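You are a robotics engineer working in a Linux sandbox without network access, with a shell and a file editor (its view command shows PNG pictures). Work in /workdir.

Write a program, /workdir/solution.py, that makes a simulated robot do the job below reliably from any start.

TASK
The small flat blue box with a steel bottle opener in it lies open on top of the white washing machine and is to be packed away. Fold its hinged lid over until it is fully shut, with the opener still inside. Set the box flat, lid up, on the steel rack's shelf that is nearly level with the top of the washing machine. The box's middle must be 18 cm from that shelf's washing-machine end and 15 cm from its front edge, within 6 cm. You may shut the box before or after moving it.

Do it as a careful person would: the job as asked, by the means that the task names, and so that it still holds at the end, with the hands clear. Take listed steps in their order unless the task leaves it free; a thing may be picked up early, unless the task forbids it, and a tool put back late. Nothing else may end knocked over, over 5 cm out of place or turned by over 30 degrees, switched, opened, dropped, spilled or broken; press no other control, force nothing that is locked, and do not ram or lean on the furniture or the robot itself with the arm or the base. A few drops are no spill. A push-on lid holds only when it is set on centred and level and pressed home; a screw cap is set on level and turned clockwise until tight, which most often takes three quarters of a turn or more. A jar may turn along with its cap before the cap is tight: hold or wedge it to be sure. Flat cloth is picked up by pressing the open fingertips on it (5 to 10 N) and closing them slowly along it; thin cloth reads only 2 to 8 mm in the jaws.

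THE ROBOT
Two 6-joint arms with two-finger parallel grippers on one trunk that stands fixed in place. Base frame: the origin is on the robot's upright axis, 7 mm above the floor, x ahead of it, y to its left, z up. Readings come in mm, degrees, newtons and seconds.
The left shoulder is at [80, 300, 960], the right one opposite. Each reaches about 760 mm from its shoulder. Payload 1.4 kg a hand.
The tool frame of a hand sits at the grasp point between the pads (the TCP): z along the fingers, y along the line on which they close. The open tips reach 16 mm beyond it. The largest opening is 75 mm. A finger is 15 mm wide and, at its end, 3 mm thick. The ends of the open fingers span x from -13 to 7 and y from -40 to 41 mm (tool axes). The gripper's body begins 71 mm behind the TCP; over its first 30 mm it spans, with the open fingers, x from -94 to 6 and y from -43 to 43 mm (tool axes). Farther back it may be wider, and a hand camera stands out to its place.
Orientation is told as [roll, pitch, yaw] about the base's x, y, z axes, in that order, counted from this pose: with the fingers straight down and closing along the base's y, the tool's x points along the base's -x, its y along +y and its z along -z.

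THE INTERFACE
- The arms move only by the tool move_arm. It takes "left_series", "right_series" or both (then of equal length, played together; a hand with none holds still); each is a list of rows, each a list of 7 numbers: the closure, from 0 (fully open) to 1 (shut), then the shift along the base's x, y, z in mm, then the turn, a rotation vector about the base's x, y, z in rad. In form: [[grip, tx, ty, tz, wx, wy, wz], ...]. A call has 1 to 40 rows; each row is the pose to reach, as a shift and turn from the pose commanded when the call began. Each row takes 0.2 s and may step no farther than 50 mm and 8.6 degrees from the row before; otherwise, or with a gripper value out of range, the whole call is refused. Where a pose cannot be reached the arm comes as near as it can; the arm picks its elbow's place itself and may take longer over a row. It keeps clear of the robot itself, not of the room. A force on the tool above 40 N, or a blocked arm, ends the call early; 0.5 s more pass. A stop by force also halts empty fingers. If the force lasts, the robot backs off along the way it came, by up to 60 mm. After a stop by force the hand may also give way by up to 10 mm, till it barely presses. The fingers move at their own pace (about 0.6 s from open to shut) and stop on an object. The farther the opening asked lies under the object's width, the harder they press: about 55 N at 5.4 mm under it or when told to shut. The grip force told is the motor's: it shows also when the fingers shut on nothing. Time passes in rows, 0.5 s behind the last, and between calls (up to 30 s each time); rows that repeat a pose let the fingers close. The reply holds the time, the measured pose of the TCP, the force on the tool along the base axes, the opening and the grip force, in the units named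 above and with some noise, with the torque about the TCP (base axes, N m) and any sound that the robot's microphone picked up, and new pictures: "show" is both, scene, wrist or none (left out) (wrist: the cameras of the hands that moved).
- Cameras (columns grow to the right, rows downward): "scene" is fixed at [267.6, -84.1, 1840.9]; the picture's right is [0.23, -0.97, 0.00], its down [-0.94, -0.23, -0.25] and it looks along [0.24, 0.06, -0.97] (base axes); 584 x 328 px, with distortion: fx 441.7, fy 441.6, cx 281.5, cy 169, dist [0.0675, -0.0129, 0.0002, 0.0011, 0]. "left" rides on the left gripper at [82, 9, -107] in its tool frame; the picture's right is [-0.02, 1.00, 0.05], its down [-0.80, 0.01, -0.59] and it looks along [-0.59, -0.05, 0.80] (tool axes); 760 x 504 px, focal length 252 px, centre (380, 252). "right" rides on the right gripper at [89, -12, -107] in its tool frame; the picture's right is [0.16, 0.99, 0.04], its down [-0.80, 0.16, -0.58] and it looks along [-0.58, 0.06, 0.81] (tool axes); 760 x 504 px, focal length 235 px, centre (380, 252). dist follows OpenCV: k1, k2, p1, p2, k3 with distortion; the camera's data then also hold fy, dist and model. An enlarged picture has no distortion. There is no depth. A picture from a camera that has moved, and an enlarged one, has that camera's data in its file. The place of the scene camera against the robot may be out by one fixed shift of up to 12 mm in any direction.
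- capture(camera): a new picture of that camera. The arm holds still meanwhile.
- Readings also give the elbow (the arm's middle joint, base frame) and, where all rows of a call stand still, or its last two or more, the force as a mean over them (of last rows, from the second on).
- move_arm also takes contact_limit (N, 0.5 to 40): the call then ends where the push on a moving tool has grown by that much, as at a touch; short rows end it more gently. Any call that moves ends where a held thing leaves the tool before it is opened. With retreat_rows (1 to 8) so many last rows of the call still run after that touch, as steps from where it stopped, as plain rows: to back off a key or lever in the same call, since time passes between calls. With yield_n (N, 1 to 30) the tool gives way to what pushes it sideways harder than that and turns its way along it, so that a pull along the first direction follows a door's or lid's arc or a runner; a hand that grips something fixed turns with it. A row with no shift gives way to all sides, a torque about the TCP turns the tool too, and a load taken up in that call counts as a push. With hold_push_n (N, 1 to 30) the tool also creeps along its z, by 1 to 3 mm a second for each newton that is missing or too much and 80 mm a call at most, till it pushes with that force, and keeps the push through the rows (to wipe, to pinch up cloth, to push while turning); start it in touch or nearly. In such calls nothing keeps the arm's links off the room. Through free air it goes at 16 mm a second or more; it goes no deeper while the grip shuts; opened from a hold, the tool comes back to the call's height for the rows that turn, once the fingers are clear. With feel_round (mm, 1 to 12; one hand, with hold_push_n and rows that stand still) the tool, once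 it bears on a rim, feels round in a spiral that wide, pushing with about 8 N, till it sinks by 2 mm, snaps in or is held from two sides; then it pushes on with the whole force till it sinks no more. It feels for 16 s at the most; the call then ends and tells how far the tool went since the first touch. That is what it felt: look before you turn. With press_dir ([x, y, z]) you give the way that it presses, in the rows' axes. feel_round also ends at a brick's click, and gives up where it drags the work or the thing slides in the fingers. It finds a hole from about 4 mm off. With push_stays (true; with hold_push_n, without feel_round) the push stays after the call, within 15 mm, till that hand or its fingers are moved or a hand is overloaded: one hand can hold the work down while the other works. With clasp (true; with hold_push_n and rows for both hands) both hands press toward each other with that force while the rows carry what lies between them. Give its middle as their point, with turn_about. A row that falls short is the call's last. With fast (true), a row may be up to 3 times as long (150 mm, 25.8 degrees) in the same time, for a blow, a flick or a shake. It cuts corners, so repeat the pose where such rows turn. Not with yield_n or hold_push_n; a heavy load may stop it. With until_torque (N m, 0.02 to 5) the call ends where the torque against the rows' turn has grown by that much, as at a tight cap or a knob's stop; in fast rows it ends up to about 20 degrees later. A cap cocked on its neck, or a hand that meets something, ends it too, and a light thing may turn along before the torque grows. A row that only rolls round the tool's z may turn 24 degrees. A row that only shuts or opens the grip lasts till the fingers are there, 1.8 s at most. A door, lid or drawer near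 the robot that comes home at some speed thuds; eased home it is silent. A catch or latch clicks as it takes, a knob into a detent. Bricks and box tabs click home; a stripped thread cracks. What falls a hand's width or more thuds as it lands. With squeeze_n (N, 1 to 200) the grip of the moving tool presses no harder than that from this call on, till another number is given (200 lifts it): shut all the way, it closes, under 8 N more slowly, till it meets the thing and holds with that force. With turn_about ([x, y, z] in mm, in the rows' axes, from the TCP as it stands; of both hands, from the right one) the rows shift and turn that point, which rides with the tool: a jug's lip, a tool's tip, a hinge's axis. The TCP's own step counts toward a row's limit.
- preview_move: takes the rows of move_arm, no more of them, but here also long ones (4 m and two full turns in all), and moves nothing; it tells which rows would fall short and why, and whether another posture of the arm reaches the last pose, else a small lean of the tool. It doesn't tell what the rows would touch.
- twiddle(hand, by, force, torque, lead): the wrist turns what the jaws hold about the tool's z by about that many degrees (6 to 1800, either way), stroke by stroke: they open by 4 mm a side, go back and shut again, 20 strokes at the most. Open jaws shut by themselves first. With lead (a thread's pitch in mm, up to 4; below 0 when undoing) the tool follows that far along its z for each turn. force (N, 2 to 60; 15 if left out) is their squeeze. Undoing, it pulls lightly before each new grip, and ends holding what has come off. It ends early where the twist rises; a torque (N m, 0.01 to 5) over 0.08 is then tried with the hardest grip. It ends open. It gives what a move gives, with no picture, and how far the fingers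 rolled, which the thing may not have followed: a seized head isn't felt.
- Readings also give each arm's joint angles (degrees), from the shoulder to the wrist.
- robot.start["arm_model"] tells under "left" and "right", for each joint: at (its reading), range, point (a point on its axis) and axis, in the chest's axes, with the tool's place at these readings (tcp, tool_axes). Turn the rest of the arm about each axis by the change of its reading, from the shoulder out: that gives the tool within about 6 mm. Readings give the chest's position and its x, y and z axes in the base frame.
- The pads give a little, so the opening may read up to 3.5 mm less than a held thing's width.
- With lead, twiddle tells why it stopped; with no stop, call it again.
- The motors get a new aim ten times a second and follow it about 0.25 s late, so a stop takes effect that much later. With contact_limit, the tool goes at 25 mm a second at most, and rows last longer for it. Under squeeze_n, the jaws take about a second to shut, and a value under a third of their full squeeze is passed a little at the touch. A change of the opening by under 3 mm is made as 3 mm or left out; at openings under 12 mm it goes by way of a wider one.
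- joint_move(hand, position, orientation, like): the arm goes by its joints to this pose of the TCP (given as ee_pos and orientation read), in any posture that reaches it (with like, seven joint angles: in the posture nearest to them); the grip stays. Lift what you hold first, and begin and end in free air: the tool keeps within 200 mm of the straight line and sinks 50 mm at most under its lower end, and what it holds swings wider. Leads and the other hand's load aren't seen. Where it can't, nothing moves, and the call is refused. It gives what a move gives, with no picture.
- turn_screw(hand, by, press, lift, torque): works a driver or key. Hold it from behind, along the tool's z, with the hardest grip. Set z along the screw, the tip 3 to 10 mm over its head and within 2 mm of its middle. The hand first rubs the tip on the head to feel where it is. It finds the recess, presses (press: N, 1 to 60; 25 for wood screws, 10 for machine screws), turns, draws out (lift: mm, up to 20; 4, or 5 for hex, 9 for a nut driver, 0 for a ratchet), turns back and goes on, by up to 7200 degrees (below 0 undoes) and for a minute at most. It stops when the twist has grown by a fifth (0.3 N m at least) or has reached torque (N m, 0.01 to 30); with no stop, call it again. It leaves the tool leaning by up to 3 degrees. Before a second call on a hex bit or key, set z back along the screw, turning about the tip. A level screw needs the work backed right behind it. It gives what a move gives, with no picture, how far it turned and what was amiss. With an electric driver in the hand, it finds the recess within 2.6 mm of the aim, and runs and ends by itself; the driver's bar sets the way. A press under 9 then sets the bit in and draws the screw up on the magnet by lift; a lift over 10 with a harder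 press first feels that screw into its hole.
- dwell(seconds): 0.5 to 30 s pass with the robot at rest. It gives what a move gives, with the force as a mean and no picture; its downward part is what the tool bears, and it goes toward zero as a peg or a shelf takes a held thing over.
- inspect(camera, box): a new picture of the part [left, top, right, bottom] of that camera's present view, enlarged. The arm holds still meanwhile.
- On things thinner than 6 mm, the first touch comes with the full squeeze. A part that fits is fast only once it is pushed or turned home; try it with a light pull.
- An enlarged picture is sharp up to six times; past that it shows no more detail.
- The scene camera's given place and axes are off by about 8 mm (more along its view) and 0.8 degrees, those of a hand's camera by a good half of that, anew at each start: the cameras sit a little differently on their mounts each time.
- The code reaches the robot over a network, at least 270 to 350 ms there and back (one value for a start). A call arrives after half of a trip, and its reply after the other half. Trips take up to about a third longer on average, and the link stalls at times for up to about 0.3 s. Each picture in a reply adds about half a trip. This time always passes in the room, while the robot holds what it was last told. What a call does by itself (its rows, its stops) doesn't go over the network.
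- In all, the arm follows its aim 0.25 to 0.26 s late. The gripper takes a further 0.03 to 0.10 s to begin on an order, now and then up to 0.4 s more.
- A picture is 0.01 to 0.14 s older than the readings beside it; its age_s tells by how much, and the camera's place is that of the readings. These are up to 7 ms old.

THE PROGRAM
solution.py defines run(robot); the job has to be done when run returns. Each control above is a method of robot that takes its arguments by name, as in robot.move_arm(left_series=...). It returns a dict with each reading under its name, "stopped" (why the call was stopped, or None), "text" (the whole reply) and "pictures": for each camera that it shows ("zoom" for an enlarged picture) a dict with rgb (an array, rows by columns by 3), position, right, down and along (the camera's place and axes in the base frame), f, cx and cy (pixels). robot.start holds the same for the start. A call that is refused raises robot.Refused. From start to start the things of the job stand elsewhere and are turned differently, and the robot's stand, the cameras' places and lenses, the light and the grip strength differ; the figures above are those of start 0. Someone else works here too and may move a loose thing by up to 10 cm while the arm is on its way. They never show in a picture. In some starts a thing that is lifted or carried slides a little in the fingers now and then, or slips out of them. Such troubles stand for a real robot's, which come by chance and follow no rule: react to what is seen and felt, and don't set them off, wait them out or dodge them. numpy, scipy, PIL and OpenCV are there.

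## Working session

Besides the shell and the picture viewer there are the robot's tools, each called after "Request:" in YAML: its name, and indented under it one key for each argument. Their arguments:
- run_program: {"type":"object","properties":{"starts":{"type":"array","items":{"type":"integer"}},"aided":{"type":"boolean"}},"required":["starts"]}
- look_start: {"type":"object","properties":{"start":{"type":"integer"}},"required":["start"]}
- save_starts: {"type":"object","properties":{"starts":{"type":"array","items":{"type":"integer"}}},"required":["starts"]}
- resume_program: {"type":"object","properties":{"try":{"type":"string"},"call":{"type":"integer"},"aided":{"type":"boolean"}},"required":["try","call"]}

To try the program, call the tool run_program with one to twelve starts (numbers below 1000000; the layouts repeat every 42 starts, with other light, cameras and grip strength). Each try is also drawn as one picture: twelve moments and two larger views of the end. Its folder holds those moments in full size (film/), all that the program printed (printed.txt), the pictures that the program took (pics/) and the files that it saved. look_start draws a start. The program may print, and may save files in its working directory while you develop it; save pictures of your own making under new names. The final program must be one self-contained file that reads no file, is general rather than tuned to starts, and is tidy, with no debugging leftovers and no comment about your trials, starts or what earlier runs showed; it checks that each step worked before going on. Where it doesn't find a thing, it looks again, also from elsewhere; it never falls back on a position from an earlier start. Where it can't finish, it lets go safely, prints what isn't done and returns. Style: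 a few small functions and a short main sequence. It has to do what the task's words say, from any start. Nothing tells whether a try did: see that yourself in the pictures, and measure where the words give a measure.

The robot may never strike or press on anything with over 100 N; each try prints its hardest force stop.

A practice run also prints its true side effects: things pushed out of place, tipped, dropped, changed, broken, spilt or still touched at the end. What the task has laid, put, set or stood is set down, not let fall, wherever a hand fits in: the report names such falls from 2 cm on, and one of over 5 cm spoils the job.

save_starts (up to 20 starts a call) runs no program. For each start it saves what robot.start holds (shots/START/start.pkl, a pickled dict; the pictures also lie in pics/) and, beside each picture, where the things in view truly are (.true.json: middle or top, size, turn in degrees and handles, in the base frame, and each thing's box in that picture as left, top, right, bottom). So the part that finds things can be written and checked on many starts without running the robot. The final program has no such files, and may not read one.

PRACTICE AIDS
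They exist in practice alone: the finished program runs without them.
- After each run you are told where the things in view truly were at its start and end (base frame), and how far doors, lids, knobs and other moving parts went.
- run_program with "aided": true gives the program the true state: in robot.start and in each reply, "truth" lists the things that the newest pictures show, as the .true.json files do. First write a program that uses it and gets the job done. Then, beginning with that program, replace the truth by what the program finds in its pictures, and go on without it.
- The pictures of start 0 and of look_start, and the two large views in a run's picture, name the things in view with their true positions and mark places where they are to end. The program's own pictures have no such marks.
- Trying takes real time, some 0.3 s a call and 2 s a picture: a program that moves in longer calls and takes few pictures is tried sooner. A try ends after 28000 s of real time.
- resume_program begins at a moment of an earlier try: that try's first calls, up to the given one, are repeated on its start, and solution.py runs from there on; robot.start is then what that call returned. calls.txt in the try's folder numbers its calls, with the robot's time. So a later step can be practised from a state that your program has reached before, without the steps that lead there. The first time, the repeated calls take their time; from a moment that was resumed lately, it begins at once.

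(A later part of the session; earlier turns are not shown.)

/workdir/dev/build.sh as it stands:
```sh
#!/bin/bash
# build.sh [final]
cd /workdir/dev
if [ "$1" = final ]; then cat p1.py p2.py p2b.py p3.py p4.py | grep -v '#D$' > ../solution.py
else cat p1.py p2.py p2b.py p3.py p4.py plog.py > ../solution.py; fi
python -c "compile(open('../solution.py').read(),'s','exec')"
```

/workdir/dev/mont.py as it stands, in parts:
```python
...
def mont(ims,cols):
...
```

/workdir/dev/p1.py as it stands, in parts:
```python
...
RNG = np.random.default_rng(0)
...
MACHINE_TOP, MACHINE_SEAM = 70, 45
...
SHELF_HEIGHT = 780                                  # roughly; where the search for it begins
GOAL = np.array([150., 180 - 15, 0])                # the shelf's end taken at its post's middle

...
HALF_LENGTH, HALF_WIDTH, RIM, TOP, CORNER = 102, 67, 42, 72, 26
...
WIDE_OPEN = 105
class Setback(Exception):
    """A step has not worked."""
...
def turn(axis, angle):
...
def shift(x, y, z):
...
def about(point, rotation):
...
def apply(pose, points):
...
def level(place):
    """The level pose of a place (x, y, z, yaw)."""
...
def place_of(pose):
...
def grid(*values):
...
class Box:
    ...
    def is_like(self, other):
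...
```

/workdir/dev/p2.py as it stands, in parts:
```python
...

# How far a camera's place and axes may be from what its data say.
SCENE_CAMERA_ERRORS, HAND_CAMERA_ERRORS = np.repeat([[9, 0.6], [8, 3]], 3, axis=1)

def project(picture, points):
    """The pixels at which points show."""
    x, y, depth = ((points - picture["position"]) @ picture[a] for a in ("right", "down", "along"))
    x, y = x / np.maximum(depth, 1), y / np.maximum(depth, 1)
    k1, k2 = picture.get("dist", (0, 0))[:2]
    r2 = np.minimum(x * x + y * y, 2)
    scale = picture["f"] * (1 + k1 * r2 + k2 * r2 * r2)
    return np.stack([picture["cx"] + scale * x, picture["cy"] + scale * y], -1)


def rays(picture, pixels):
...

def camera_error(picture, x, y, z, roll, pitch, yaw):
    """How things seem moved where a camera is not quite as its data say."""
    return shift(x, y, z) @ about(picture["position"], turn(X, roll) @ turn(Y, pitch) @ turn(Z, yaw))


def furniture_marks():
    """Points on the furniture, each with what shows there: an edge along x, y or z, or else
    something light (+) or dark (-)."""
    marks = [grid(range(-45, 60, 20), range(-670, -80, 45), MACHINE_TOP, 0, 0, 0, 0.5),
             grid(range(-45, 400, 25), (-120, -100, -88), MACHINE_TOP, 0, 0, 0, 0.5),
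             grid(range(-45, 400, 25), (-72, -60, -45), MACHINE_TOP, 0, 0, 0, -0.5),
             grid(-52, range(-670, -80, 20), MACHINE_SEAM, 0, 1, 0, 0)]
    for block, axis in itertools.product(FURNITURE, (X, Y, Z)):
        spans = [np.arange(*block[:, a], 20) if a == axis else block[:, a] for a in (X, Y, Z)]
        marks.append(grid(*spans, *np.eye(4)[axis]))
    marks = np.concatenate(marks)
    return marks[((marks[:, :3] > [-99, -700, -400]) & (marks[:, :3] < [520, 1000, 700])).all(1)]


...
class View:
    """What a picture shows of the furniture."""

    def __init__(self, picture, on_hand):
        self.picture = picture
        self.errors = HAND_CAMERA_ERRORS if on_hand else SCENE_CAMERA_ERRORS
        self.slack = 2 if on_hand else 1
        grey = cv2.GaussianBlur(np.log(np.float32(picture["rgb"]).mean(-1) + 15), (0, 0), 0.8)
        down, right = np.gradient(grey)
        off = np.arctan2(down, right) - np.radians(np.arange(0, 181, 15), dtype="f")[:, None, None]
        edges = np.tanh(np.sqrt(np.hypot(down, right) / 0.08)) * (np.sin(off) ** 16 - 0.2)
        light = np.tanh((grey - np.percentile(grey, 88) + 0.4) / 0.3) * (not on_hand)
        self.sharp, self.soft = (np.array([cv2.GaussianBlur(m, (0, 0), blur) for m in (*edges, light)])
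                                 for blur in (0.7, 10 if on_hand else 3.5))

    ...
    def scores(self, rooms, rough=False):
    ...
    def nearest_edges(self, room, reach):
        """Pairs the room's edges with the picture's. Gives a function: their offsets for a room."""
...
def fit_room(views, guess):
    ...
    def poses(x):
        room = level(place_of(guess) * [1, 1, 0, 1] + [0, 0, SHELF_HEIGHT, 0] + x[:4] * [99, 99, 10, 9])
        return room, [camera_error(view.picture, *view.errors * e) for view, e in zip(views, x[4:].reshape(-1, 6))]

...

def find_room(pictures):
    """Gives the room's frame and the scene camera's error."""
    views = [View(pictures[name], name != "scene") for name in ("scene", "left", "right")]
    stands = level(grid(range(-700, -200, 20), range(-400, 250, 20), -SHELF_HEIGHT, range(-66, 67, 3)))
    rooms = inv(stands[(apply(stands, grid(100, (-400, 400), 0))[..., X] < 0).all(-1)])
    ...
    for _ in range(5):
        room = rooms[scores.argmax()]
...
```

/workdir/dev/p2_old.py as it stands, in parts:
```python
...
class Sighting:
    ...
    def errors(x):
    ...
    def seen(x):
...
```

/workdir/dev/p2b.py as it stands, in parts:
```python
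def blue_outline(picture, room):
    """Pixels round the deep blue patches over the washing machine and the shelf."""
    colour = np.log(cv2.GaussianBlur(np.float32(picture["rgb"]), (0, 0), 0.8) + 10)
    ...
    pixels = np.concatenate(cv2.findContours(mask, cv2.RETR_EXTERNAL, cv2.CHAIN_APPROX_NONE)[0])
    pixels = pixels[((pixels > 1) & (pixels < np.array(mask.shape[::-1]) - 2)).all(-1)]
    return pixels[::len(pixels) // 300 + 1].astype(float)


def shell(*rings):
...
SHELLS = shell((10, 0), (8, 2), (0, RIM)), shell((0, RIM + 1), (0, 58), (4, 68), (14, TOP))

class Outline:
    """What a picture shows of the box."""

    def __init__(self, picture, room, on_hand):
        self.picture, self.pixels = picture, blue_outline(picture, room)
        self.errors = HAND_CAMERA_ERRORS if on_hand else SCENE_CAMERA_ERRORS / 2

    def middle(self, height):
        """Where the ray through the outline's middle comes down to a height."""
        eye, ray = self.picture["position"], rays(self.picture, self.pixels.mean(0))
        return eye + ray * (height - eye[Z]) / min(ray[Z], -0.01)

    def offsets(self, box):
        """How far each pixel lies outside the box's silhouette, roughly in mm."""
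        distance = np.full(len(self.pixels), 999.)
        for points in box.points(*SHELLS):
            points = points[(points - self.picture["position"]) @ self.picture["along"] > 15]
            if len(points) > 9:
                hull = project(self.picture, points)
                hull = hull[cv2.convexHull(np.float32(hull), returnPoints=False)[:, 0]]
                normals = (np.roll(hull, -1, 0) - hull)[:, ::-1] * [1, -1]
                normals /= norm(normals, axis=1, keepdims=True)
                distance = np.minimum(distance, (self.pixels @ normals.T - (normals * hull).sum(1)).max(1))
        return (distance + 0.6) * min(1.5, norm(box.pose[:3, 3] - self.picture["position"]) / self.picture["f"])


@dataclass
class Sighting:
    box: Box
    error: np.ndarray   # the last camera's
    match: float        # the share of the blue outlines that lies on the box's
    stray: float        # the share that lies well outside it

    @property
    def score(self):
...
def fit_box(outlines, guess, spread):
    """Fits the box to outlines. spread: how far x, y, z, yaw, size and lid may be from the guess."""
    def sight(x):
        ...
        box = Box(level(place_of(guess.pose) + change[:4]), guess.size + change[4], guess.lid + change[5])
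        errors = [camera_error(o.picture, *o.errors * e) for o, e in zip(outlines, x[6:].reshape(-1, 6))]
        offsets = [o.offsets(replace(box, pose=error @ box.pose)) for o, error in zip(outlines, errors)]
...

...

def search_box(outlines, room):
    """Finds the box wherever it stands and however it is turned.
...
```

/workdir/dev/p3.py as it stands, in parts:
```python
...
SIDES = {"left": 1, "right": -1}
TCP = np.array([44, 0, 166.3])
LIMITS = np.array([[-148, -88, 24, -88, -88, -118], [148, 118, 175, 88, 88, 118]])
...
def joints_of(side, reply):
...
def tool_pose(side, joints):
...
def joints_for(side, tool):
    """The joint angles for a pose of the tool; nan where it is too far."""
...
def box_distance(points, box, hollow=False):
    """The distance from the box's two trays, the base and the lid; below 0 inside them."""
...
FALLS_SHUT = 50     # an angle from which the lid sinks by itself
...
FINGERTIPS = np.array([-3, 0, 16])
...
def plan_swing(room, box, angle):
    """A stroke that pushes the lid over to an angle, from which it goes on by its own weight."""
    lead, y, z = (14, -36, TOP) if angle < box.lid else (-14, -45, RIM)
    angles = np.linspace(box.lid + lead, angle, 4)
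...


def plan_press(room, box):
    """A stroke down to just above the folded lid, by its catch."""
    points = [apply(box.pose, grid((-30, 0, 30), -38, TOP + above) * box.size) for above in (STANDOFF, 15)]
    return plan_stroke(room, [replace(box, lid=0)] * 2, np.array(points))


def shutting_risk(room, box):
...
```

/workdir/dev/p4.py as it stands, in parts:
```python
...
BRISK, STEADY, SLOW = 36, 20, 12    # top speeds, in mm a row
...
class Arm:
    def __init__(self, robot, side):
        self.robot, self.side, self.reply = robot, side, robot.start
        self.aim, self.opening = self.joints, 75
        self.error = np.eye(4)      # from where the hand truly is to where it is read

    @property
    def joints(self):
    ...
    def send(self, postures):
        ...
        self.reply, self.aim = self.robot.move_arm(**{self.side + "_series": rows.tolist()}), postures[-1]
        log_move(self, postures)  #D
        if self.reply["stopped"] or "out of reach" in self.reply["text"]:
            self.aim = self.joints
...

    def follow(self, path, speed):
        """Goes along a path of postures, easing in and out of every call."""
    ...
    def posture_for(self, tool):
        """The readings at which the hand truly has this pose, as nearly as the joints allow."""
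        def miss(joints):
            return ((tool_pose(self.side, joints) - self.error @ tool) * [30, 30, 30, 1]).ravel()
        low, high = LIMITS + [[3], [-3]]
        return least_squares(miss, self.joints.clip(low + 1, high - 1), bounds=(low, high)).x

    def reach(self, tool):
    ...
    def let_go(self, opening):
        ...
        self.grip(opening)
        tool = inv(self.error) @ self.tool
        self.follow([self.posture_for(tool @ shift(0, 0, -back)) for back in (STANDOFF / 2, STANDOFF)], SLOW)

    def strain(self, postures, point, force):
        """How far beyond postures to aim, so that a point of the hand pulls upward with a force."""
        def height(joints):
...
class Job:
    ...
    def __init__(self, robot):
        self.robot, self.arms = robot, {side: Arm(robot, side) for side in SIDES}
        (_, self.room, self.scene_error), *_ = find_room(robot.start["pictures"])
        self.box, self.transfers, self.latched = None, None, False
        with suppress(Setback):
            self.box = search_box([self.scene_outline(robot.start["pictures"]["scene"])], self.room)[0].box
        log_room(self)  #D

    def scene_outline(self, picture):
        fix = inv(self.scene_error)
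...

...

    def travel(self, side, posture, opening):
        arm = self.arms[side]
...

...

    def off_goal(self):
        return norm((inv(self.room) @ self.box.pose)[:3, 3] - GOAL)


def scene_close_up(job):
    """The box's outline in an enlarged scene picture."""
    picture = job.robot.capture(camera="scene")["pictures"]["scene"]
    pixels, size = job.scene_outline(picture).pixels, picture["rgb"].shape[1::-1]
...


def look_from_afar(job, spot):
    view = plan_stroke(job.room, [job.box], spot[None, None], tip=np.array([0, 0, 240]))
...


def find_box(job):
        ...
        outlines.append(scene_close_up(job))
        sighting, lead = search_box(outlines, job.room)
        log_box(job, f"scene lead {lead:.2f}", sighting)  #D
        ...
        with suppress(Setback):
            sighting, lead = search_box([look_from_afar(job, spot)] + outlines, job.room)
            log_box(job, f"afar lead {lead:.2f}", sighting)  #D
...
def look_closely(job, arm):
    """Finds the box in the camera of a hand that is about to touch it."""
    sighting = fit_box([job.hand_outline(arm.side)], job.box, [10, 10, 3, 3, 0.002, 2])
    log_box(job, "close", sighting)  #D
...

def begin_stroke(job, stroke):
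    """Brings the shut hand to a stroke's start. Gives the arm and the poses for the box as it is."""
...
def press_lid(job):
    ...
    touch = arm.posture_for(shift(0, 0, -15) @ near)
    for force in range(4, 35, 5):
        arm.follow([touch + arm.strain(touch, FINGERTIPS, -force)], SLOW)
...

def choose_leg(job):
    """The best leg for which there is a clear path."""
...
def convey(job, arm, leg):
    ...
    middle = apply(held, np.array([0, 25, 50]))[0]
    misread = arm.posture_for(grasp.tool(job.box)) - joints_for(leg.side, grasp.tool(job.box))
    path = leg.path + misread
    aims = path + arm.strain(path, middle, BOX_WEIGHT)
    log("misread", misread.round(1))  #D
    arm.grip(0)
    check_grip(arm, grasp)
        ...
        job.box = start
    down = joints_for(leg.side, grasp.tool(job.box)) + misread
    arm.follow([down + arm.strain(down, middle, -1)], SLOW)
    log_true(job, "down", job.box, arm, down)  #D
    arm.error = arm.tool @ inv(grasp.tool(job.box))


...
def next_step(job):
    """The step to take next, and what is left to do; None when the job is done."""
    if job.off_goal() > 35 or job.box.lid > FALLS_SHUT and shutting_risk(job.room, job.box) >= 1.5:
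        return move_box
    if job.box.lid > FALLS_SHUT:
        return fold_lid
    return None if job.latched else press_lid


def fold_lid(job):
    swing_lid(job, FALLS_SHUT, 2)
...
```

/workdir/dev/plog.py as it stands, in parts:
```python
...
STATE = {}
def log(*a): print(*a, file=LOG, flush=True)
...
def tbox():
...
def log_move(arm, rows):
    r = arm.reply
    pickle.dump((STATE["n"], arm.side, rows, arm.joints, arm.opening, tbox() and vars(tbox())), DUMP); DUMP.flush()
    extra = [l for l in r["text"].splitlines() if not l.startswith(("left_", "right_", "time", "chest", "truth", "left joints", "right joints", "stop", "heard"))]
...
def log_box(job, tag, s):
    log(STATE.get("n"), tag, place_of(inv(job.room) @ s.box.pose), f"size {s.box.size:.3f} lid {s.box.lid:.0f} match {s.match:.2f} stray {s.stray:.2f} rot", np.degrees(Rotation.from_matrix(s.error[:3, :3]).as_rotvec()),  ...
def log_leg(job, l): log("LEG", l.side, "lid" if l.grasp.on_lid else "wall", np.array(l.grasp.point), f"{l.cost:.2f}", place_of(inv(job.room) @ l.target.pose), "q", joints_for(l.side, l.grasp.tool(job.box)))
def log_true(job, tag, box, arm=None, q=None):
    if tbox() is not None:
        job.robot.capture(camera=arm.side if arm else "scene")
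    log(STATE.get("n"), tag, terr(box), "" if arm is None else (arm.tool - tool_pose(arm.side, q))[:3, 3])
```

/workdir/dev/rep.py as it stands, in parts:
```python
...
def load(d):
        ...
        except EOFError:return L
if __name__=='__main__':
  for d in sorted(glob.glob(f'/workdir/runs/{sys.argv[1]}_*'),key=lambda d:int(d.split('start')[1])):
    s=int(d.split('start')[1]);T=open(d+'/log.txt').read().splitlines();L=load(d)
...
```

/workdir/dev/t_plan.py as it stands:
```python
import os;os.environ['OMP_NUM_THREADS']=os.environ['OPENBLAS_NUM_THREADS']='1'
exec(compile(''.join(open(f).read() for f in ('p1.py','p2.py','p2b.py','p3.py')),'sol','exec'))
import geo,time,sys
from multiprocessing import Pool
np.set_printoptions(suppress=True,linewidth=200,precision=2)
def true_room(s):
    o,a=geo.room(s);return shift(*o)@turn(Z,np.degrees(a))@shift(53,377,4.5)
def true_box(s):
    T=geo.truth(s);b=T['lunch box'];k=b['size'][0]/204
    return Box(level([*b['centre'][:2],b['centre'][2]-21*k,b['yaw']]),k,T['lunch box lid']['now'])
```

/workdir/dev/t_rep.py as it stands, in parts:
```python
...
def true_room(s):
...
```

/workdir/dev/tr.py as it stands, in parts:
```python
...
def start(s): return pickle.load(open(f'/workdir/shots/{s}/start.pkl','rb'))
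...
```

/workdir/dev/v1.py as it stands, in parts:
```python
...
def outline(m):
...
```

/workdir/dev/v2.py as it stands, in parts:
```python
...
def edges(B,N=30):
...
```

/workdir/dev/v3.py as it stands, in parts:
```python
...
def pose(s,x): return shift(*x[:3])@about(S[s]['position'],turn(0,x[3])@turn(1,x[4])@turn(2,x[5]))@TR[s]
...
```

```bash
cd /workdir/dev
cat > looks.py <<'EOF'
# hand pictures of aided runs with joints and true box
from rep import *
import json
def looks(d):
    s=int(d.split('start')[1]);L=load(d);out=[]
    def pic(f):
        p={k:np.array(v) if isinstance(v,list) else v for k,v in json.load(open(f[:-4]+'.json')).items()};p['rgb']=cv2.imread(f)[...,::-1].copy();return p
    st=geo.start(s%42) if s>=120 else geo.start(s)
    for side in SIDES:
        F=sorted(glob.glob(f'{d}/pics/*_{side}.png'));q0=joints_of(side,st)
        mount=apply(inv(tool_pose(side,q0)),pic(F[0])['position'])[0]
        M=[l for l in L if l[1]==side and l[5]]
        if not M: continue
        P=np.array([apply(tool_pose(side,l[3]),mount)[0] for l in M])
        for f in F[1:]:
            p=pic(f);i=norm(P-p['position'],axis=1).argmin()
            out.append(dict(name=d.split('/')[-1]+':'+f.split('/')[-1][:-4],s=s,side=side,pic=p,q=M[i][3],opening=M[i][4],box=Box(**M[i][5]),n=M[i][0]))
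    return out
EOF
cat > t_cal.py <<'EOF'
from looks import *
def one(l):
    room=true_room(l['s']);p=l['pic'];z=(inv(room)@l['box'].pose)[2,3]
    v=View(p,True)
    try: o=Outline(p,room,True) if min(abs(z),abs(z-70))<5 else None
    except Setback: o=None
    def costs(x,reach,edges):
        e=camera_error(p,*x*HAND_CAMERA_ERRORS);off=edges(e@room)
        c=[off/np.hypot(1,3*off/reach),x]
        if o:
            off=o.offsets(replace(l['box'],pose=e@l['box'].pose));c.append(off/np.hypot(1,off/reach*2))
        return np.concatenate(c)
    best=None
    for k in range(5):
        x=RNG.normal(size=6)*.7*(k>0)
        for reach in (14,11,8,6,4,3,2):
            x=least_squares(costs,x,args=(reach,v.nearest_edges(camera_error(p,*x*HAND_CAMERA_ERRORS)@room,reach)),max_nfev=6).x
        e=camera_error(p,*x*HAND_CAMERA_ERRORS);m=np.mean(abs(o.offsets(replace(l['box'],pose=e@l['box'].pose)))<2) if o else 0
        sc=v.scores(e@room[None])[0]
        if best is None or sc+200*m>best[0]+200*best[1]: best=sc,m,e
    return dict({k:l[k] for k in ('name','s','side','q')},sc=best[0],m=best[1],e=best[2])
if __name__=='__main__':
    Ls=[l for d in sorted(glob.glob(f'/workdir/runs/{sys.argv[1]}_*')) for l in looks(d)]
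    R=Pool(2).map(one,Ls);pickle.dump(R,open(f'cal{sys.argv[1]}.pkl','wb'))
    for r in R:
        T=tool_pose(r['side'],r['q']);true=inv(r['e'])@T;rv=np.degrees(Rotation.from_matrix(inv(r['e'])[:3,:3]).as_rotvec())
        if r['s'] in (0,3,7): print(r['name'][9:],r['q'].round().astype(int),f"{r['sc']:.0f} {r['m']:.1f}",(true-T)[:3,3].round().astype(int),rv.round(1),(rv@T[:3,:3]).round(1))
EOF
time python t_cal.py 016 | sed -E 's/ +/ /g; s/\[ /[/g'
```

```text
0:055_left [10 21 112 26 36 -75] 55 0.5 [0 3 0] [0.8 -2.1 -1.4] [0.9 -0.1 2.5]
0:061_left [9 23 109 29 36 -74] 60 0.9 [0 1 -1] [0.5 -2.1 -1.9] [0.7 0.3 2.7]
0:064_left [-19 51 46 52 0 -31] 96 0.8 [3 2 0] [1.5 -1.4 -2.1] [-0.1 -1. 2.7]
0:072_left [-20 50 50 51 1 -32] 102 0.8 [4 -1 -3] [1.5 -1.7 -2.3] [-0. -1.2 3. ]
0:013_right [4 -12 102 45 -4 26] 176 0.9 [-15 -1 1] [2.6 0.5 -0.8] [-1.1 0.8 2.4]
0:016_right [-1 -15 141 -15 -29 4] 115 0.9 [-11 -5 -7] [2.8 1.3 0.3] [-1.3 0. 2.8]
0:022_right [5 -6 136 -18 -23 4] 116 0.9 [-12 -5 -7] [2.9 1.3 0.8] [-1.8 0.1 2.7]
0:031_right [23 -8 134 -16 5 -17] 95 0.0 [-15 -4 -5] [1.5 1.6 0.3] [-1.2 0.7 1.8]
0:038_right [57 49 69 -6 29 -7] 65 0.0 [-12 -8 -20] [0.4 -0.1 0.6] [-0.5 -0.5 0.1]
0:040_right [57 53 71 -13 29 -6] 25 0.8 [-8 -14 -16] [3.5 1.5 1.2] [-2.2 -0.9 3.2]
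0:045_right [61 41 90 -18 32 -5] 80 1.0 [-4 -11 -16] [0.5 1. 0.6] [-1. 0.3 0.7]
3:013_left [-56 37 90 -17 -50 -68] 80 0.8 [-2 9 -14] [5.9 -0.6 -1. ] [-0.1 -0.4 6. ]
3:016_left [0 13 94 29 4 -56] 97 0.0 [-6 -2 0] [2.6 2. -1.8] [-2.1 0.7 3. ]
3:035_left [-47 45 84 -40 -20 -13] 47 0.8 [-4 3 -14] [5.4 0.3 -0.5] [-0.2 2.8 4.6]
3:038_left [-44 51 74 -39 -16 -19] 19 0.9 [-3 3 -17] [5.5 -0.6 -1.2] [0.8 2.4 5.1]
3:047_left [-50 68 32 -12 -22 11] 41 0.0 [6 -11 19] [2.4 0.8 -0.4] [0.8 1.7 1.8]
3:054_left [8 28 126 -64 56 10] 84 0.0 [10 15 11] [0.2 1.2 -3.9] [4. 0.2 -0.7]
3:057_left [8 35 126 -78 57 10] 72 0.0 [5 -6 8] [-0.8 0.1 -1.6] [1.4 -0.9 -0.7]
3:061_left [16 33 134 -85 65 8] 76 0.9 [0 2 -9] [-0.4 -0.1 -0.1] [0. -0.3 -0.2]
3:070_left [1 12 94 29 4 -56] 78 0.7 [-4 3 -3] [2. 1.6 -1.6] [-1.6 0.7 2.5]
3:072_left [5 2 130 -14 30 31] 103 0.9 [-9 3 -6] [1.8 1. -1.2] [1.1 1.4 1.5]
3:076_left [2 12 124 -21 29 28] 98 0.8 [-8 3 -5] [2. 1.1 -1.1] [1.1 1.8 1.5]
3:083_left [0 11 118 -13 27 28] 104 0.0 [-10 3 -3] [2.3 1.9 -1.3] [1.5 2.5 1.4]
3:085_left [1 17 109 -5 38 35] 76 0.0 [-9 -2 -5] [1.8 1.2 -0. ] [0.3 2.1 0.5]
3:087_left [0 22 113 -16 39 34] 43 0.7 [-3 6 -1] [0.8 1.9 -2. ] [2.6 1.4 0.1]
3:092_left [7 12 120 -10 44 38] 82 0.8 [-7 4 -5] [1.2 0.8 -1.8] [1.8 0.9 1. ]
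3:094_left [-17 16 115 2 0 89] 67 0.7 [-7 2 -4] [2.9 2.1 -1.9] [2.9 0.1 2.9]
3:100_left [-22 24 105 6 -15 72] 71 0.7 [-5 6 -4] [3.2 2.3 -3.4] [2.4 -0.2 4.6]
3:103_left [-2 50 52 32 -1 30] 109 0.9 [-5 -9 -3] [2.2 2.1 -2.1] [1.1 1.8 3. ]
3:116_left [1 49 58 26 -2 28] 110 0.8 [-5 -7 -4] [2. 2.5 -2. ] [1.2 2. 2.9]
3:123_left [4 9 98 28 4 -56] 76 0.9 [-4 3 -5] [1.9 1.6 -1.6] [-1.5 0.6 2.5]
3:125_left [1 12 94 28 4 -56] 81 0.9 [-3 4 -5] [2.1 1.4 -1.6] [-1.5 0.6 2.5]
3:140_left [4 9 98 29 4 -56] 76 0.9 [-4 3 -5] [1.9 1.5 -1.6] [-1.5 0.6 2.4]
3:142_left [1 12 94 29 4 -56] 80 0.9 [-4 4 -5] [2.1 1.4 -1.6] [-1.5 0.6 2.5]
3:025_right [7 2 89 43 -4 55] 106 0.8 [-8 0 -4] [1.2 1.1 -2.9] [1.2 -0.5 3. ]
3:131_right [7 2 90 43 -4 55] 150 0.0 [-4 0 1] [1.3 1.8 -2.6] [1.6 0.2 3. ]
3:134_right [20 24 91 6 -4 57] 130 0.0 [-3 -2 -5] [1. 1.9 -1.9] [1.5 -0. 2.5]
3:148_right [7 2 90 43 -4 55] 150 0.0 [-4 0 1] [1.3 1.7 -2.6] [1.5 0.2 3. ]
3:150_right [20 24 90 6 -4 57] 135 0.0 [-6 2 -6] [1. 1.8 -2.4] [1.7 -0.5 2.7]
7:050_left [14 28 102 28 36 -76] 47 0.5 [1 4 10] [-3.3 -0.1 2.3] [1.9 1.7 -3.2]
7:057_left [13 34 92 36 34 -68] 52 0.9 [2 3 9] [-3. -0. 1.8] [1.7 1.8 -2.5]
7:059_left [-12 44 66 25 0 -31] 77 0.6 [-1 -1 2] [-3.4 0.1 1. ] [1.8 0.3 -3.1]
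7:068_left [-12 46 64 26 -1 -27] 79 0.7 [0 -3 1] [-3.2 -0. 1.4] [1.4 0. -3.3]
7:011_right [14 -11 99 46 3 -26] 114 0.7 [-4 1 -5] [-1.7 2.1 -1. ] [0.3 2.8 -0.3]
7:014_right [-18 5 115 18 -63 -31] 102 0.9 [5 5 -3] [0.2 2.8 -0.3] [-0.1 1.6 2.3]
7:017_right [-13 7 117 5 -61 -22] 90 0.9 [6 3 -3] [0.1 2.8 -0.5] [0.2 1.6 2.4]
7:026_right [1 -10 133 -10 -40 -32] 61 0.0 [2 2 -4] [-1.1 2.8 -0.8] [-0.4 2.9 1.3]
7:033_right [52 65 39 4 13 -10] 43 0.0 [1 2 -22] [-3.3 1. -0.5] [0.3 3. -1.7]
7:035_right [52 67 44 -4 13 -10] 28 0.8 [2 -5 -14] [-1.3 1. 0.2] [-0.5 1.6 -0.4]
7:041_right [53 49 76 -16 14 -9] 33 0.9 [5 -5 -16] [-2.9 1.1 -0.9] [0.6 2.9 -1.2]
real	1m17.237s
user	2m17.324s
sys	0m1.897s
```

```bash
cd /workdir/dev
cat > t_mask.py <<'EOF'
from looks import *
from mont import mont
ims=[]
for name in sys.argv[1:]:
    run=name.split(':')[0];l=[l for l in looks('/workdir/runs/'+run) if l['name'].startswith(name)][0];p=l['pic']
    colour = np.log(cv2.GaussianBlur(np.float32(p["rgb"]), (0, 0), 0.8) + 10)
    blue = colour[..., 2] - colour[..., :2].mean(-1)
    blue -= np.median(blue[blue < np.percentile(blue, 25) + 0.15])
    im=cv2.applyColorMap(np.uint8((blue*200).clip(0,255)),cv2.COLORMAP_JET)
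    for u in blue_outline(p,true_room(l['s'])): cv2.circle(im,tuple(u.astype(int)),2,(255,255,255),-1)
    ims.append(cv2.resize(im,(500,332),interpolation=cv2.INTER_AREA))
cv2.imwrite('m1.png',mont(ims,3))
EOF
cat > t_m.py <<'EOF'
from looks import *
R=pickle.load(open('cal016.pkl','rb'));print([(r['name'][9:],round(r['m'],2)) for r in R if 0<r['m']<.6])
EOF
python t_m.py | sed 's/np.float64//g'; python t_mask.py 016_start2:047 016_start2:056 016_start0:055 016_start7:050 016_start3:094 016_start3:123
```

```text
[('0:055_left', (0.55)), ('2:047_left', (0.48)), ('2:059_left', (0.49)), ('2:071_left', (0.49)), ('2:082_left', (0.49)), ('4:055_left', (0.49)), ('4:058_left', (0.51)), ('4:014_right', (0.59)), ('4:020_right', (0.5)), ('4:028_right', (0.59)), ('4:041_right', (0.48)), ('6:031_left', (0.5)), ('6:034_left', (0.48)), ('6:047_left', (0.57)), ('6:056_left', (0.42)), ('6:060_left', (0.53)), ('6:080_left', (0.32)), ('6:082_left', (0.42)), ('6:087_left', (0.59)), ('7:050_left', (0.53))]
```

View /workdir/dev/m1.png

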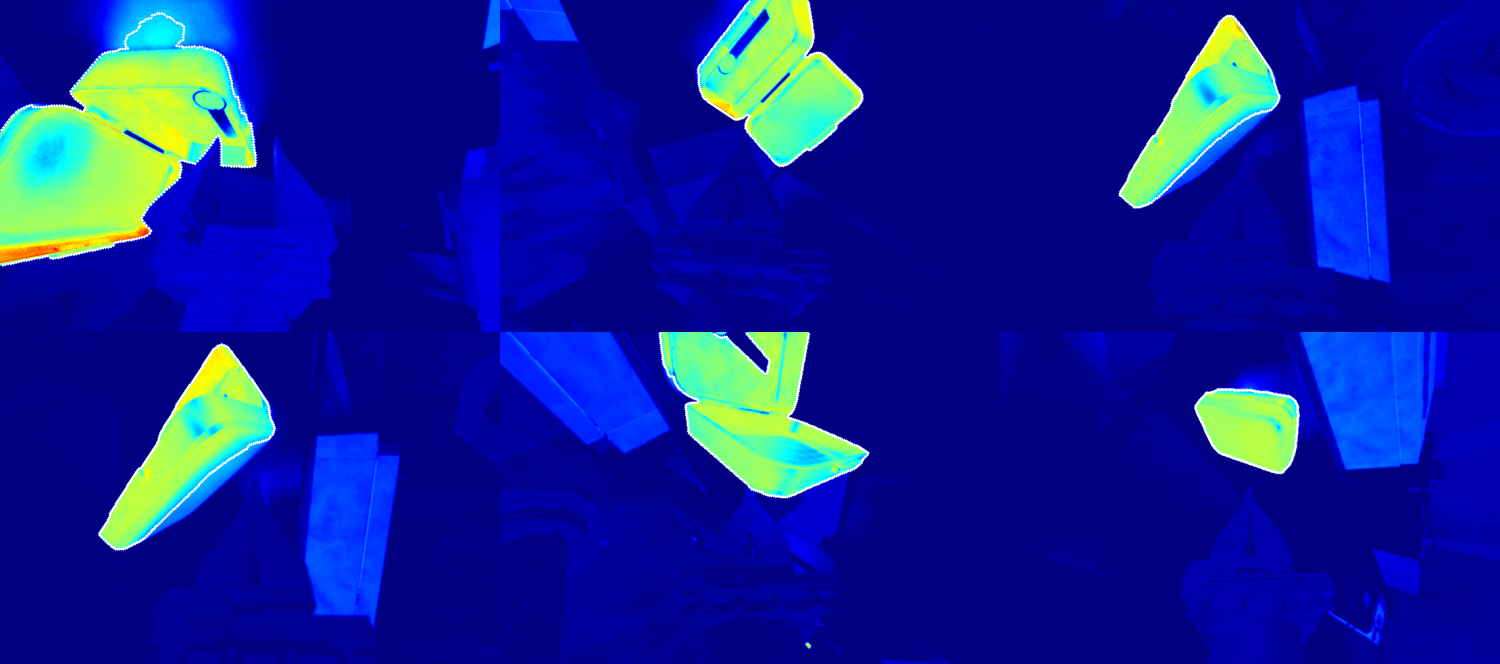

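```bash
cd /workdir/dev; python - <<'EOF'
s=open('p2.py').read()
i=s.index("# How far a camera's");j=s.index('def project')
s=s[:i]+'''def shot(reply, camera):
    """A camera's picture, with how far its data may be off: by shifts, and by turns about a pivot."""
    picture = reply["pictures"][camera]
    if camera not in SIDES:
        return {**picture, "errors": np.repeat([9, 0.6], 3), "pivot": picture["position"], "fingers": []}
    tool, pad = tool_pose(camera, joints_of(camera, reply)), reply[camera + "_gripper_width"] / 2
    finger = np.r_[grid((-13, 7), pad, 16), grid((-75, 5), (pad, pad + 28), (-50, -80))]
    return {**picture, "errors": np.repeat([7, 2.5], 3), "pivot": tool[:3, 3],
            "fingers": [apply(tool, finger * [1, sign, 1]) for sign in (-1, 1)]}


'''+s[j:]
i=s.index("def camera_error");j=s.index('def furniture_marks')
s=s[:i]+'''def camera_error(picture, shares):
    """How things seem moved where a camera is off by these shares of its errors."""
    x, y, z, roll, pitch, yaw = picture["errors"] * shares
    return shift(x, y, z) @ about(picture["pivot"], turn(X, roll) @ turn(Y, pitch) @ turn(Z, yaw))


'''+s[j:]
s=s.replace('''    def __init__(self, picture, on_hand):
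        self.picture = picture
        self.errors = HAND_CAMERA_ERRORS if on_hand else SCENE_CAMERA_ERRORS
        self.slack = 2 if on_hand else 1
''','''    def __init__(self, picture):
        on_hand = bool(picture["fingers"])
        self.picture, self.slack = picture, 2 if on_hand else 1
''').replace("camera_error(view.picture, *view.errors * e)","camera_error(view.picture, e)")
s=s.replace('''def find_room(pictures):''','def find_room(reply):').replace('View(pictures[name], name != "scene")','View(shot(reply, name))')
open('p2.py','w').write(s)

s=open('p2b.py').read()
s=s.replace('''    pixels = pixels[((pixels > 1) & (pixels < np.array(mask.shape[::-1]) - 2)).all(-1)]
''','''    pixels = pixels[((pixels > 1) & (pixels < np.array(mask.shape[::-1]) - 2)).all(-1)]
    step = cv2.morphologyEx(blue, cv2.MORPH_GRADIENT, np.ones((5, 5)))[pixels[:, 1], pixels[:, 0]]
    pixels = pixels[step > np.percentile(step, 80) / 2]
''').replace('"""Pixels round the deep blue patches over the washing machine and the shelf."""','"""The sharp edges of the deep blue patches over the washing machine and the shelf."""')
i=s.index("class Outline");j=s.index('@dataclass')
s=s[:i]+'''class Outline:
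    """What a picture shows of the box."""

    def __init__(self, picture, room):
        self.picture, self.pixels = picture, blue_outline(picture, room)
        self.pixels = self.pixels[self.outside(picture["fingers"]) > 8]
        if len(self.pixels) < 30:
            raise Setback("the box is hidden")

    def middle(self, height):
        """Where the ray through the outline's middle comes down to a height."""
        eye, ray = self.picture["position"], rays(self.picture, self.pixels.mean(0))
        return eye + ray * (height - eye[Z]) / min(ray[Z], -0.01)

    def outside(self, solids):
        """By how many pixels each pixel lies outside the silhouette of convex solids."""
        distance = np.full(len(self.pixels), 999.)
        for points in solids:
            points = points[(points - self.picture["position"]) @ self.picture["along"] > 15]
            if len(points) > 9:
                hull = project(self.picture, points)
                hull = hull[cv2.convexHull(np.float32(hull), returnPoints=False)[:, 0]]
                normals = (np.roll(hull, -1, 0) - hull)[:, ::-1] * [1, -1]
                normals /= norm(normals, axis=1, keepdims=True)
                distance = np.minimum(distance, (self.pixels @ normals.T - (normals * hull).sum(1)).max(1))
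        return distance

    def offsets(self, box):
        """How far each pixel lies outside the box's silhouette, roughly in mm."""
        scale = norm(box.pose[:3, 3] - self.picture["position"]) / self.picture["f"]
        return (self.outside(box.points(*SHELLS)) + 0.6) * min(1.5, scale)


'''+s[j:]
s=s.replace("camera_error(o.picture, *o.errors * e)","camera_error(o.picture, e)")
open('p2b.py','w').write(s)
s=open('looks.py').read()
s=s.replace("side=side,pic=p,","side=side,pic=shot({'pictures':{side:p},side+'_gripper_width':M[i][4],side+'_joint angles':np.insert(M[i][3]*np.where([1,0,0,0,1,1],-SIDES[side],1)+[0,0,0,0,90,0],2,0)},side),")
open('looks.py','w').write(s)
EOF
cat > t_mask.py <<'EOF'
from looks import *
from mont import mont
ims=[]
for name in sys.argv[1:]:
    run=name.split(':')[0];l=[l for l in looks('/workdir/runs/'+run) if l['name'].startswith(name)][0];p=l['pic']
    im=p['rgb'][...,::-1].copy();o=Outline(p,true_room(l['s']))
    S=fit_box([o],l['box'],[10,10,3,3,.002,2])
    for P in p['fingers']+list(replace(S.box,pose=S.error@S.box.pose).points(*SHELLS)):
        P=P[(P-p['position'])@p['along']>15]
        cv2.polylines(im,[cv2.convexHull(np.int32(project(p,P)))],True,(0,255,0),1)
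    for u in o.pixels: cv2.circle(im,tuple(u.astype(int)),2,(0,0,255),-1)
    cv2.putText(im,f'{name} {S.match:.2f}',(3,20),0,.7,(0,255,255))
    ims.append(cv2.resize(im,(500,332),interpolation=cv2.INTER_AREA))
cv2.imwrite('m1.png',mont(ims,3))
EOF
python t_mask.py 016_start2:047 016_start4:041 016_start6:031 016_start6:056 016_start6:080 016_start4:020
```

```text
(no output)
```

View /workdir/dev/m1.png

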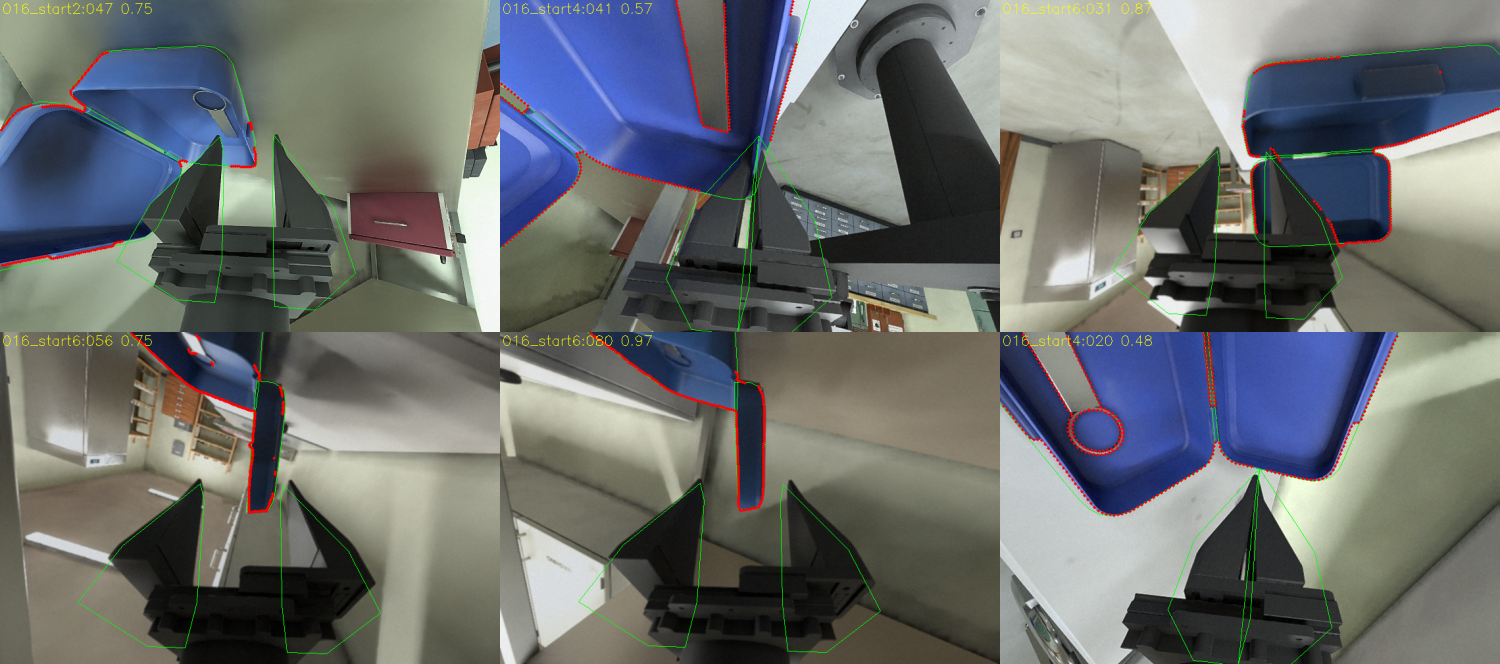

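```bash
cd /workdir/dev; python - <<'EOF'
s=open('p2b.py').read()
s=s.replace("np.percentile(step, 80) / 2]","np.percentile(step, 80) / 3]")
i=s.index("def search_box")
s=s[:i]+'''def best_sighting(outlines, guesses):
    """The best fit from these guesses, and its lead over all that are unlike it."""
    fits = [fit_box(outlines, guess, [99, 99, 4, 30, 0.05, 3]) for guess in guesses]
    best = max(fits, key=attrgetter("score"))
    return best, best.score - max([fit.score for fit in fits if not fit.box.is_like(best.box)], default=0)


def search_box(outlines, room, last):
    """Finds the box wherever it stands and however it is turned. Shut, it looks alike from both
    sides, so then its hinge is taken to face as it did when last seen."""
    guesses = []
    for height, lid, yaw in grid((0, MACHINE_TOP), (2, 75, WIDE_OPEN), range(0, 360, 15)):
        box = Box(level([0, 0, room[Z, 3] + height, yaw]), 1.03, lid)
        middle = np.concatenate(box.points(*SHELLS)).mean(0)
        boxes = [replace(box, pose=shift(*o.middle(middle[Z]) - middle) @ box.pose) for o in outlines]
        supported = ((inv(room) @ boxes[0].pose)[Y, 3] + 40) * (1 if height else -1) < 30
        if supported and (lid > 2 or last and last.pose[:, Y] @ box.pose[:, Y] > 0):
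            guesses.append((sum(o.misfit(b) for o, b in zip(outlines, boxes)), boxes[0]))
    guesses.sort(key=itemgetter(0))
    return best_sighting(outlines, [guess for _, guess in guesses[:12]])


def track_box(outline, last):
    """Finds the box where it was last, or else within a hand's breadth of that."""
    spread = np.array([12, 12, 3, 4, 0.002, 2])
    sighting = fit_box([outline], last, spread)
    if sighting.score > 0.75:
        return sighting
    moves = level(grid(range(-105, 106, 35), range(-105, 106, 35), 0, (-20, 0, 20)))
    guesses = sorted((replace(last, pose=last.pose @ move) for move in moves), key=outline.misfit)
    moved = max((fit_box([outline], guess, spread * [3, 3, 1, 3, 1, 1]) for guess in guesses[:5]), key=attrgetter("score"))
    return moved if moved.score > sighting.score + 0.1 else sighting
'''
s=s.replace('''        return (self.outside(box.points(*SHELLS)) + 0.6) * min(1.5, scale)
''','''        return (self.outside(box.points(*SHELLS)) + 0.6) * min(1.5, scale)

    def misfit(self, box):
        return np.sqrt(abs(self.offsets(box))).mean()
''')
open('p2b.py','w').write(s)
EOF
cat > t_track.py <<'EOF'
from looks import *
def one(l):
    room=true_room(l['s']);p=l['pic'];b=l['box'];rng=np.random.default_rng(l['n']);T=tool_pose(l['side'],l['q'])
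    try:o=Outline(p,room)
    except Setback: return l['name'],None
    ref=fit_box([o],b,[3,3,2,1,.002,1]);out=[]
    def rel(S): return inv(S.error@S.box.pose)@T
    for k in range(4):
        d=np.r_[rng.normal(0,[8,8,4,3])] if k<2 else np.r_[rng.uniform(30,100)*np.array([np.cos(a:=rng.uniform(0,7)),np.sin(a)]),rng.normal(0,4),rng.uniform(-25,25)]
        t=time.time();S=track_box(o,Box(b.pose@level(d),b.size+rng.normal(0,.007),b.lid))
        out.append([norm((rel(S)-rel(ref))[:3,3]),norm((S.box.pose-b.pose)[:2,3]),S.match,S.stray,time.time()-t])
    return l['name'],np.array(out),ref.match
if __name__=='__main__':
    Ls=[l for a in sys.argv[1:] for d in sorted(glob.glob(f'/workdir/runs/{a}_*')) for l in looks(d)]
    Ls=[l for l in Ls if min(abs((z:=(inv(true_room(l['s']))@l['box'].pose)[2,3])),abs(z-70))<5 and 15<box_distance(tool_pose(l['side'],l['q'])[None,:3,3],l['box'])[0]<110]
    R=Pool(2).map(one,Ls);print([r[0] for r in R if r[1] is None]);R=[r for r in R if r[1] is not None]
    A=np.array([r[1] for r in R]);print(len(R))
    for nm,a in (('near',A[:,:2]),('moved',A[:,2:])): print(nm,*np.percentile(a.reshape(-1,5),[0,5,50,95,100],axis=0).T)
    for r in R:
        if r[1][:,0].max()>12: print(r[0],round(r[2],2),*r[1][:,:3].T)
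EOF
time python t_track.py 016
```

```text
[]
51
near [ 0.39  0.71  2.17  5.11 14.97] [ 1.02  2.25  6.32 13.62 24.95] [0.47 0.51 0.8  0.96 0.98] [0.   0.   0.   0.   0.02] [0.05 0.05 0.07 0.55 0.71]
moved [  0.13   0.85   2.32  12.72 171.6 ] [  2.36   6.07  17.54  39.12 202.47] [0.41 0.49 0.79 0.96 0.98] [0.   0.   0.   0.   0.01] [0.05 0.06 0.42 0.55 0.61]
016_start0:045_right 0.96 [ 1.75 14.97  1.96  0.9 ] [ 4.92  9.59 26.51 10.73] [0.96 0.78 0.97 0.96]
016_start3:035_left 0.7 [  0.8    1.65   3.04 108.16] [ 4.31  3.87 39.14 85.87] [0.7  0.7  0.67 0.41]
016_start3:061_left 0.88 [  1.77   2.41 171.6   92.49] [  2.35   3.68 202.47 101.32] [0.87 0.89 0.59 0.58]
016_start4:092_left 0.82 [ 1.65  6.4  12.81  1.8 ] [ 9.72  4.58  8.92 25.18] [0.76 0.8  0.71 0.73]
016_start4:028_right 0.61 [ 3.34  3.78  3.22 14.82] [ 3.2   6.39  2.36 31.51] [0.62 0.62 0.61 0.64]
016_start4:046_right 0.64 [ 0.91  1.05  5.73 13.47] [ 3.51  1.02  5.07 38.03] [0.64 0.64 0.66 0.62]
real	0m31.988s
user	0m56.344s
sys	0m0.344s
```

```bash
cd /workdir/dev; python - <<'EOF'
s=open('p4.py').read()
def rep(a,b):
    global s
    assert a in s,a
    s=s.replace(a,b)
rep('''        self.aim, self.opening = self.joints, 75
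        self.error = np.eye(4)      # from where the hand truly is to where it is read
''','''        self.aim, self.opening, self.clicked = self.joints, 75, False
        self.misread = np.eye(4)    # the hand's pose as it is read, in the true hand's frame
''')
rep('''        log_move(self, postures)  #D
''','''        self.clicked |= "click" in str(self.reply.get("heard"))
        log_move(self, postures)  #D
''')
rep('''            return ((tool_pose(self.side, joints) - self.error @ tool) * [30, 30, 30, 1]).ravel()
        low, high = LIMITS + [[3], [-3]]
        return least_squares(miss, self.joints.clip(low + 1, high - 1), bounds=(low, high)).x
''','''            return ((tool_pose(self.side, joints) - tool @ self.misread) * [30, 30, 30, 1]).ravel()
        guess, (low, high) = joints_for(self.side, tool), LIMITS + [[2], [-2]]
        guess = np.where(np.isnan(guess), self.joints, guess).clip(low + 1, high - 1)
        return least_squares(miss, guess, bounds=(low, high)).x
''')
rep("tool = inv(self.error) @ self.tool","tool = self.tool @ inv(self.misread)")
rep('''find_room(robot.start["pictures"])''','find_room(robot.start)')
rep('''self.box, self.transfers, self.latched = None, None, False''','self.box, self.transfers = None, None')
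rep('''search_box([self.scene_outline(robot.start["pictures"]["scene"])], self.room)''','''search_box([self.scene_outline(robot.start, "scene")], self.room, None)''')
i=s.index("    def scene_outline");j=s.index("    def travel")
s=s[:i]+'''    def scene_outline(self, reply, camera):
        """The outline in a picture of the scene camera, set right by what the room has shown."""
        picture, fix = shot(reply, camera), inv(self.scene_error)
        picture.update({name: fix[:3, :3] @ picture[name] for name in ("right", "down", "along")},
                       position=apply(fix, picture["position"])[0], errors=picture["errors"] / 2)
        return Outline(picture, self.room)

    def hand_outline(self, side):
        return Outline(shot({**self.arms[side].reply, **self.robot.capture(camera=side)}, side), self.room)

'''+s[j:]
rep('''    def off_goal(self):''','''    def latched(self):
        return any(arm.clicked for arm in self.arms.values())

    def off_goal(self):''')
i=s.index("    picture = job.robot.capture(camera=\"scene\")");j=s.index("def look_from_afar")
s=s[:i]+'''    outline = job.scene_outline(job.robot.capture(camera="scene"), "scene")
    corners = outline.pixels.min(0) - 40, outline.pixels.max(0) + 40
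    frame = np.clip(corners, 0, outline.picture["rgb"].shape[1::-1]).astype(int)
    return job.scene_outline(job.robot.inspect(camera="scene", box=frame.ravel().tolist()), "zoom")


'''+s[j:]
rep("search_box(outlines, job.room)","search_box(outlines, job.room, job.box)")
rep("+ outlines, job.room)","+ outlines, job.room, job.box)")
i=s.index("    sighting = fit_box([job.hand_outline");j=s.index("def begin_stroke")
s=s[:i]+'''    last, sighting = job.box, track_box(job.hand_outline(arm.side), job.box)
    log_box(job, "close", sighting)  #D
    if sighting.match < 0.35 or sighting.stray > 0.05:
        raise Setback("the box doesn't look as it should")
    job.box, arm.misread = sighting.box, inv(arm.tool) @ sighting.error @ arm.tool
    if not job.box.is_like(last):
        raise Setback("the box has moved")


'''+s[j:]
i=s.index("    for force in range(4, 35, 5):");j=s.index("def choose_leg")
s=s[:i]+'''    arm.follow([touch + arm.strain(touch, FINGERTIPS, -4)], SLOW)
    touch = arm.joints
    with suppress(Setback):
        for force in range(8, 45, 4):
            if not job.latched():
                arm.follow([touch + arm.strain(touch, FINGERTIPS, -force)], STEADY)
                log("force", force) if job.latched() else 0  #D
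    arm.follow([touch, arm.posture_for(above)], STEADY)
    if not job.latched():
        raise Setback("the catch has not clicked")
    job.box = replace(job.box, lid=0)
    look_closely(job, arm)


'''+s[j:]
rep('''    misread = arm.posture_for(grasp.tool(job.box)) - joints_for(leg.side, grasp.tool(job.box))
    path = leg.path + misread
''','''    path = np.array([arm.posture_for(tool) for tool in tool_pose(leg.side, leg.path)])
''')
rep('''    log("misread", misread.round(1))  #D
''','')
rep("down = joints_for(leg.side, grasp.tool(job.box)) + misread","down = arm.posture_for(grasp.tool(job.box))")
rep("arm.error = arm.tool @ inv(grasp.tool(job.box))\n","\n")
s=s.replace("#D\n    \n","#D\n")
rep('''    if job.off_goal() > 35 or job.box.lid > FALLS_SHUT and shutting_risk(job.room, job.box) >= 1.5:
        return move_box
    if job.box.lid > FALLS_SHUT:
        return fold_lid
    return None if job.latched else press_lid
''','''    if job.box.lid > FALLS_SHUT:
        return fold_lid if job.off_goal() < 35 and shutting_risk(job.room, job.box) < 1.5 else move_box
    if job.off_goal() > 55:
        return move_box
    return None if job.latched() else press_lid
''')
open('p4.py','w').write(s)
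s=open('p3.py').read()
rep('''    lead, y, z = (14, -36, TOP) if angle < box.lid else (-14, -45, RIM)''','''    lead, y, z = (20, -36, TOP) if angle < box.lid else (-18, -45, RIM)''')
rep("grid((-30, 0, 30), -38, TOP + above)","grid((-30, 0, 30), -42, TOP + above)")
open('p3.py','w').write(s)
s=open('p1.py').read()
rep("GOAL = np.array([150., 180 - 15, 0])                # the shelf's end taken at its post's middle","GOAL = np.array([150., 180 - 25, 0])                # the shelf's end is in line with its posts")
open('p1.py','w').write(s)
s=open('plog.py').read()
rep('''    if tbox() is not None:
        job.robot.capture(camera=arm.side if arm else "scene")
''','''    if tbox() is not None and tag in ("lifted", "over"):
        job.robot.capture(camera=arm.side)
''')
rep(''' rot", np.degrees(Rotation.from_matrix(s.error[:3, :3]).as_rotvec()), "sh", (s.error @ s.box.pose - s.box.pose)[:3, 3], terr''','", terr')
rep("tbox() and vars(tbox()))","tbox() and vars(tbox()), arm.width, STATE.get('lunch box', {}).get('tilt'), r.get('heard'))")
open('plog.py','w').write(s)
s=open('rep.py').read()
s+='''    for a,c in zip(L,L[1:]):
        if not (a[5] and c[5]): continue
        dp=place_of(inv(a[5]['pose'])@c[5]['pose']);dl=c[5]['lid']-a[5]['lid']
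        held=lambda e:e[4]==0 and e[6]>.8
        if not held(a) and not held(c) and (norm(dp[:3])>6 or abs(dp[3])>4): print('   moved free at call',c[0],dp.round(),'lid',round(dl))
        if held(a) and not held(c) and (norm(dp[:3])>10 or abs(dp[3])>6): print('   at release',c[0],dp.round(),'tilt',a[7])
        if held(a) and held(c) and abs(c[7]-a[7])>4: print('   tilt',c[0],a[7],c[7])
        if c[8] and c[8]!='click': print('   heard',c[0],c[8])
    print('  ',[l for l in T if l.startswith('force')],end='\\n') if '-f' in sys.argv else 0
'''
open('rep.py','w').write(s)
EOF
./build.sh
```

```text
(no output)
```

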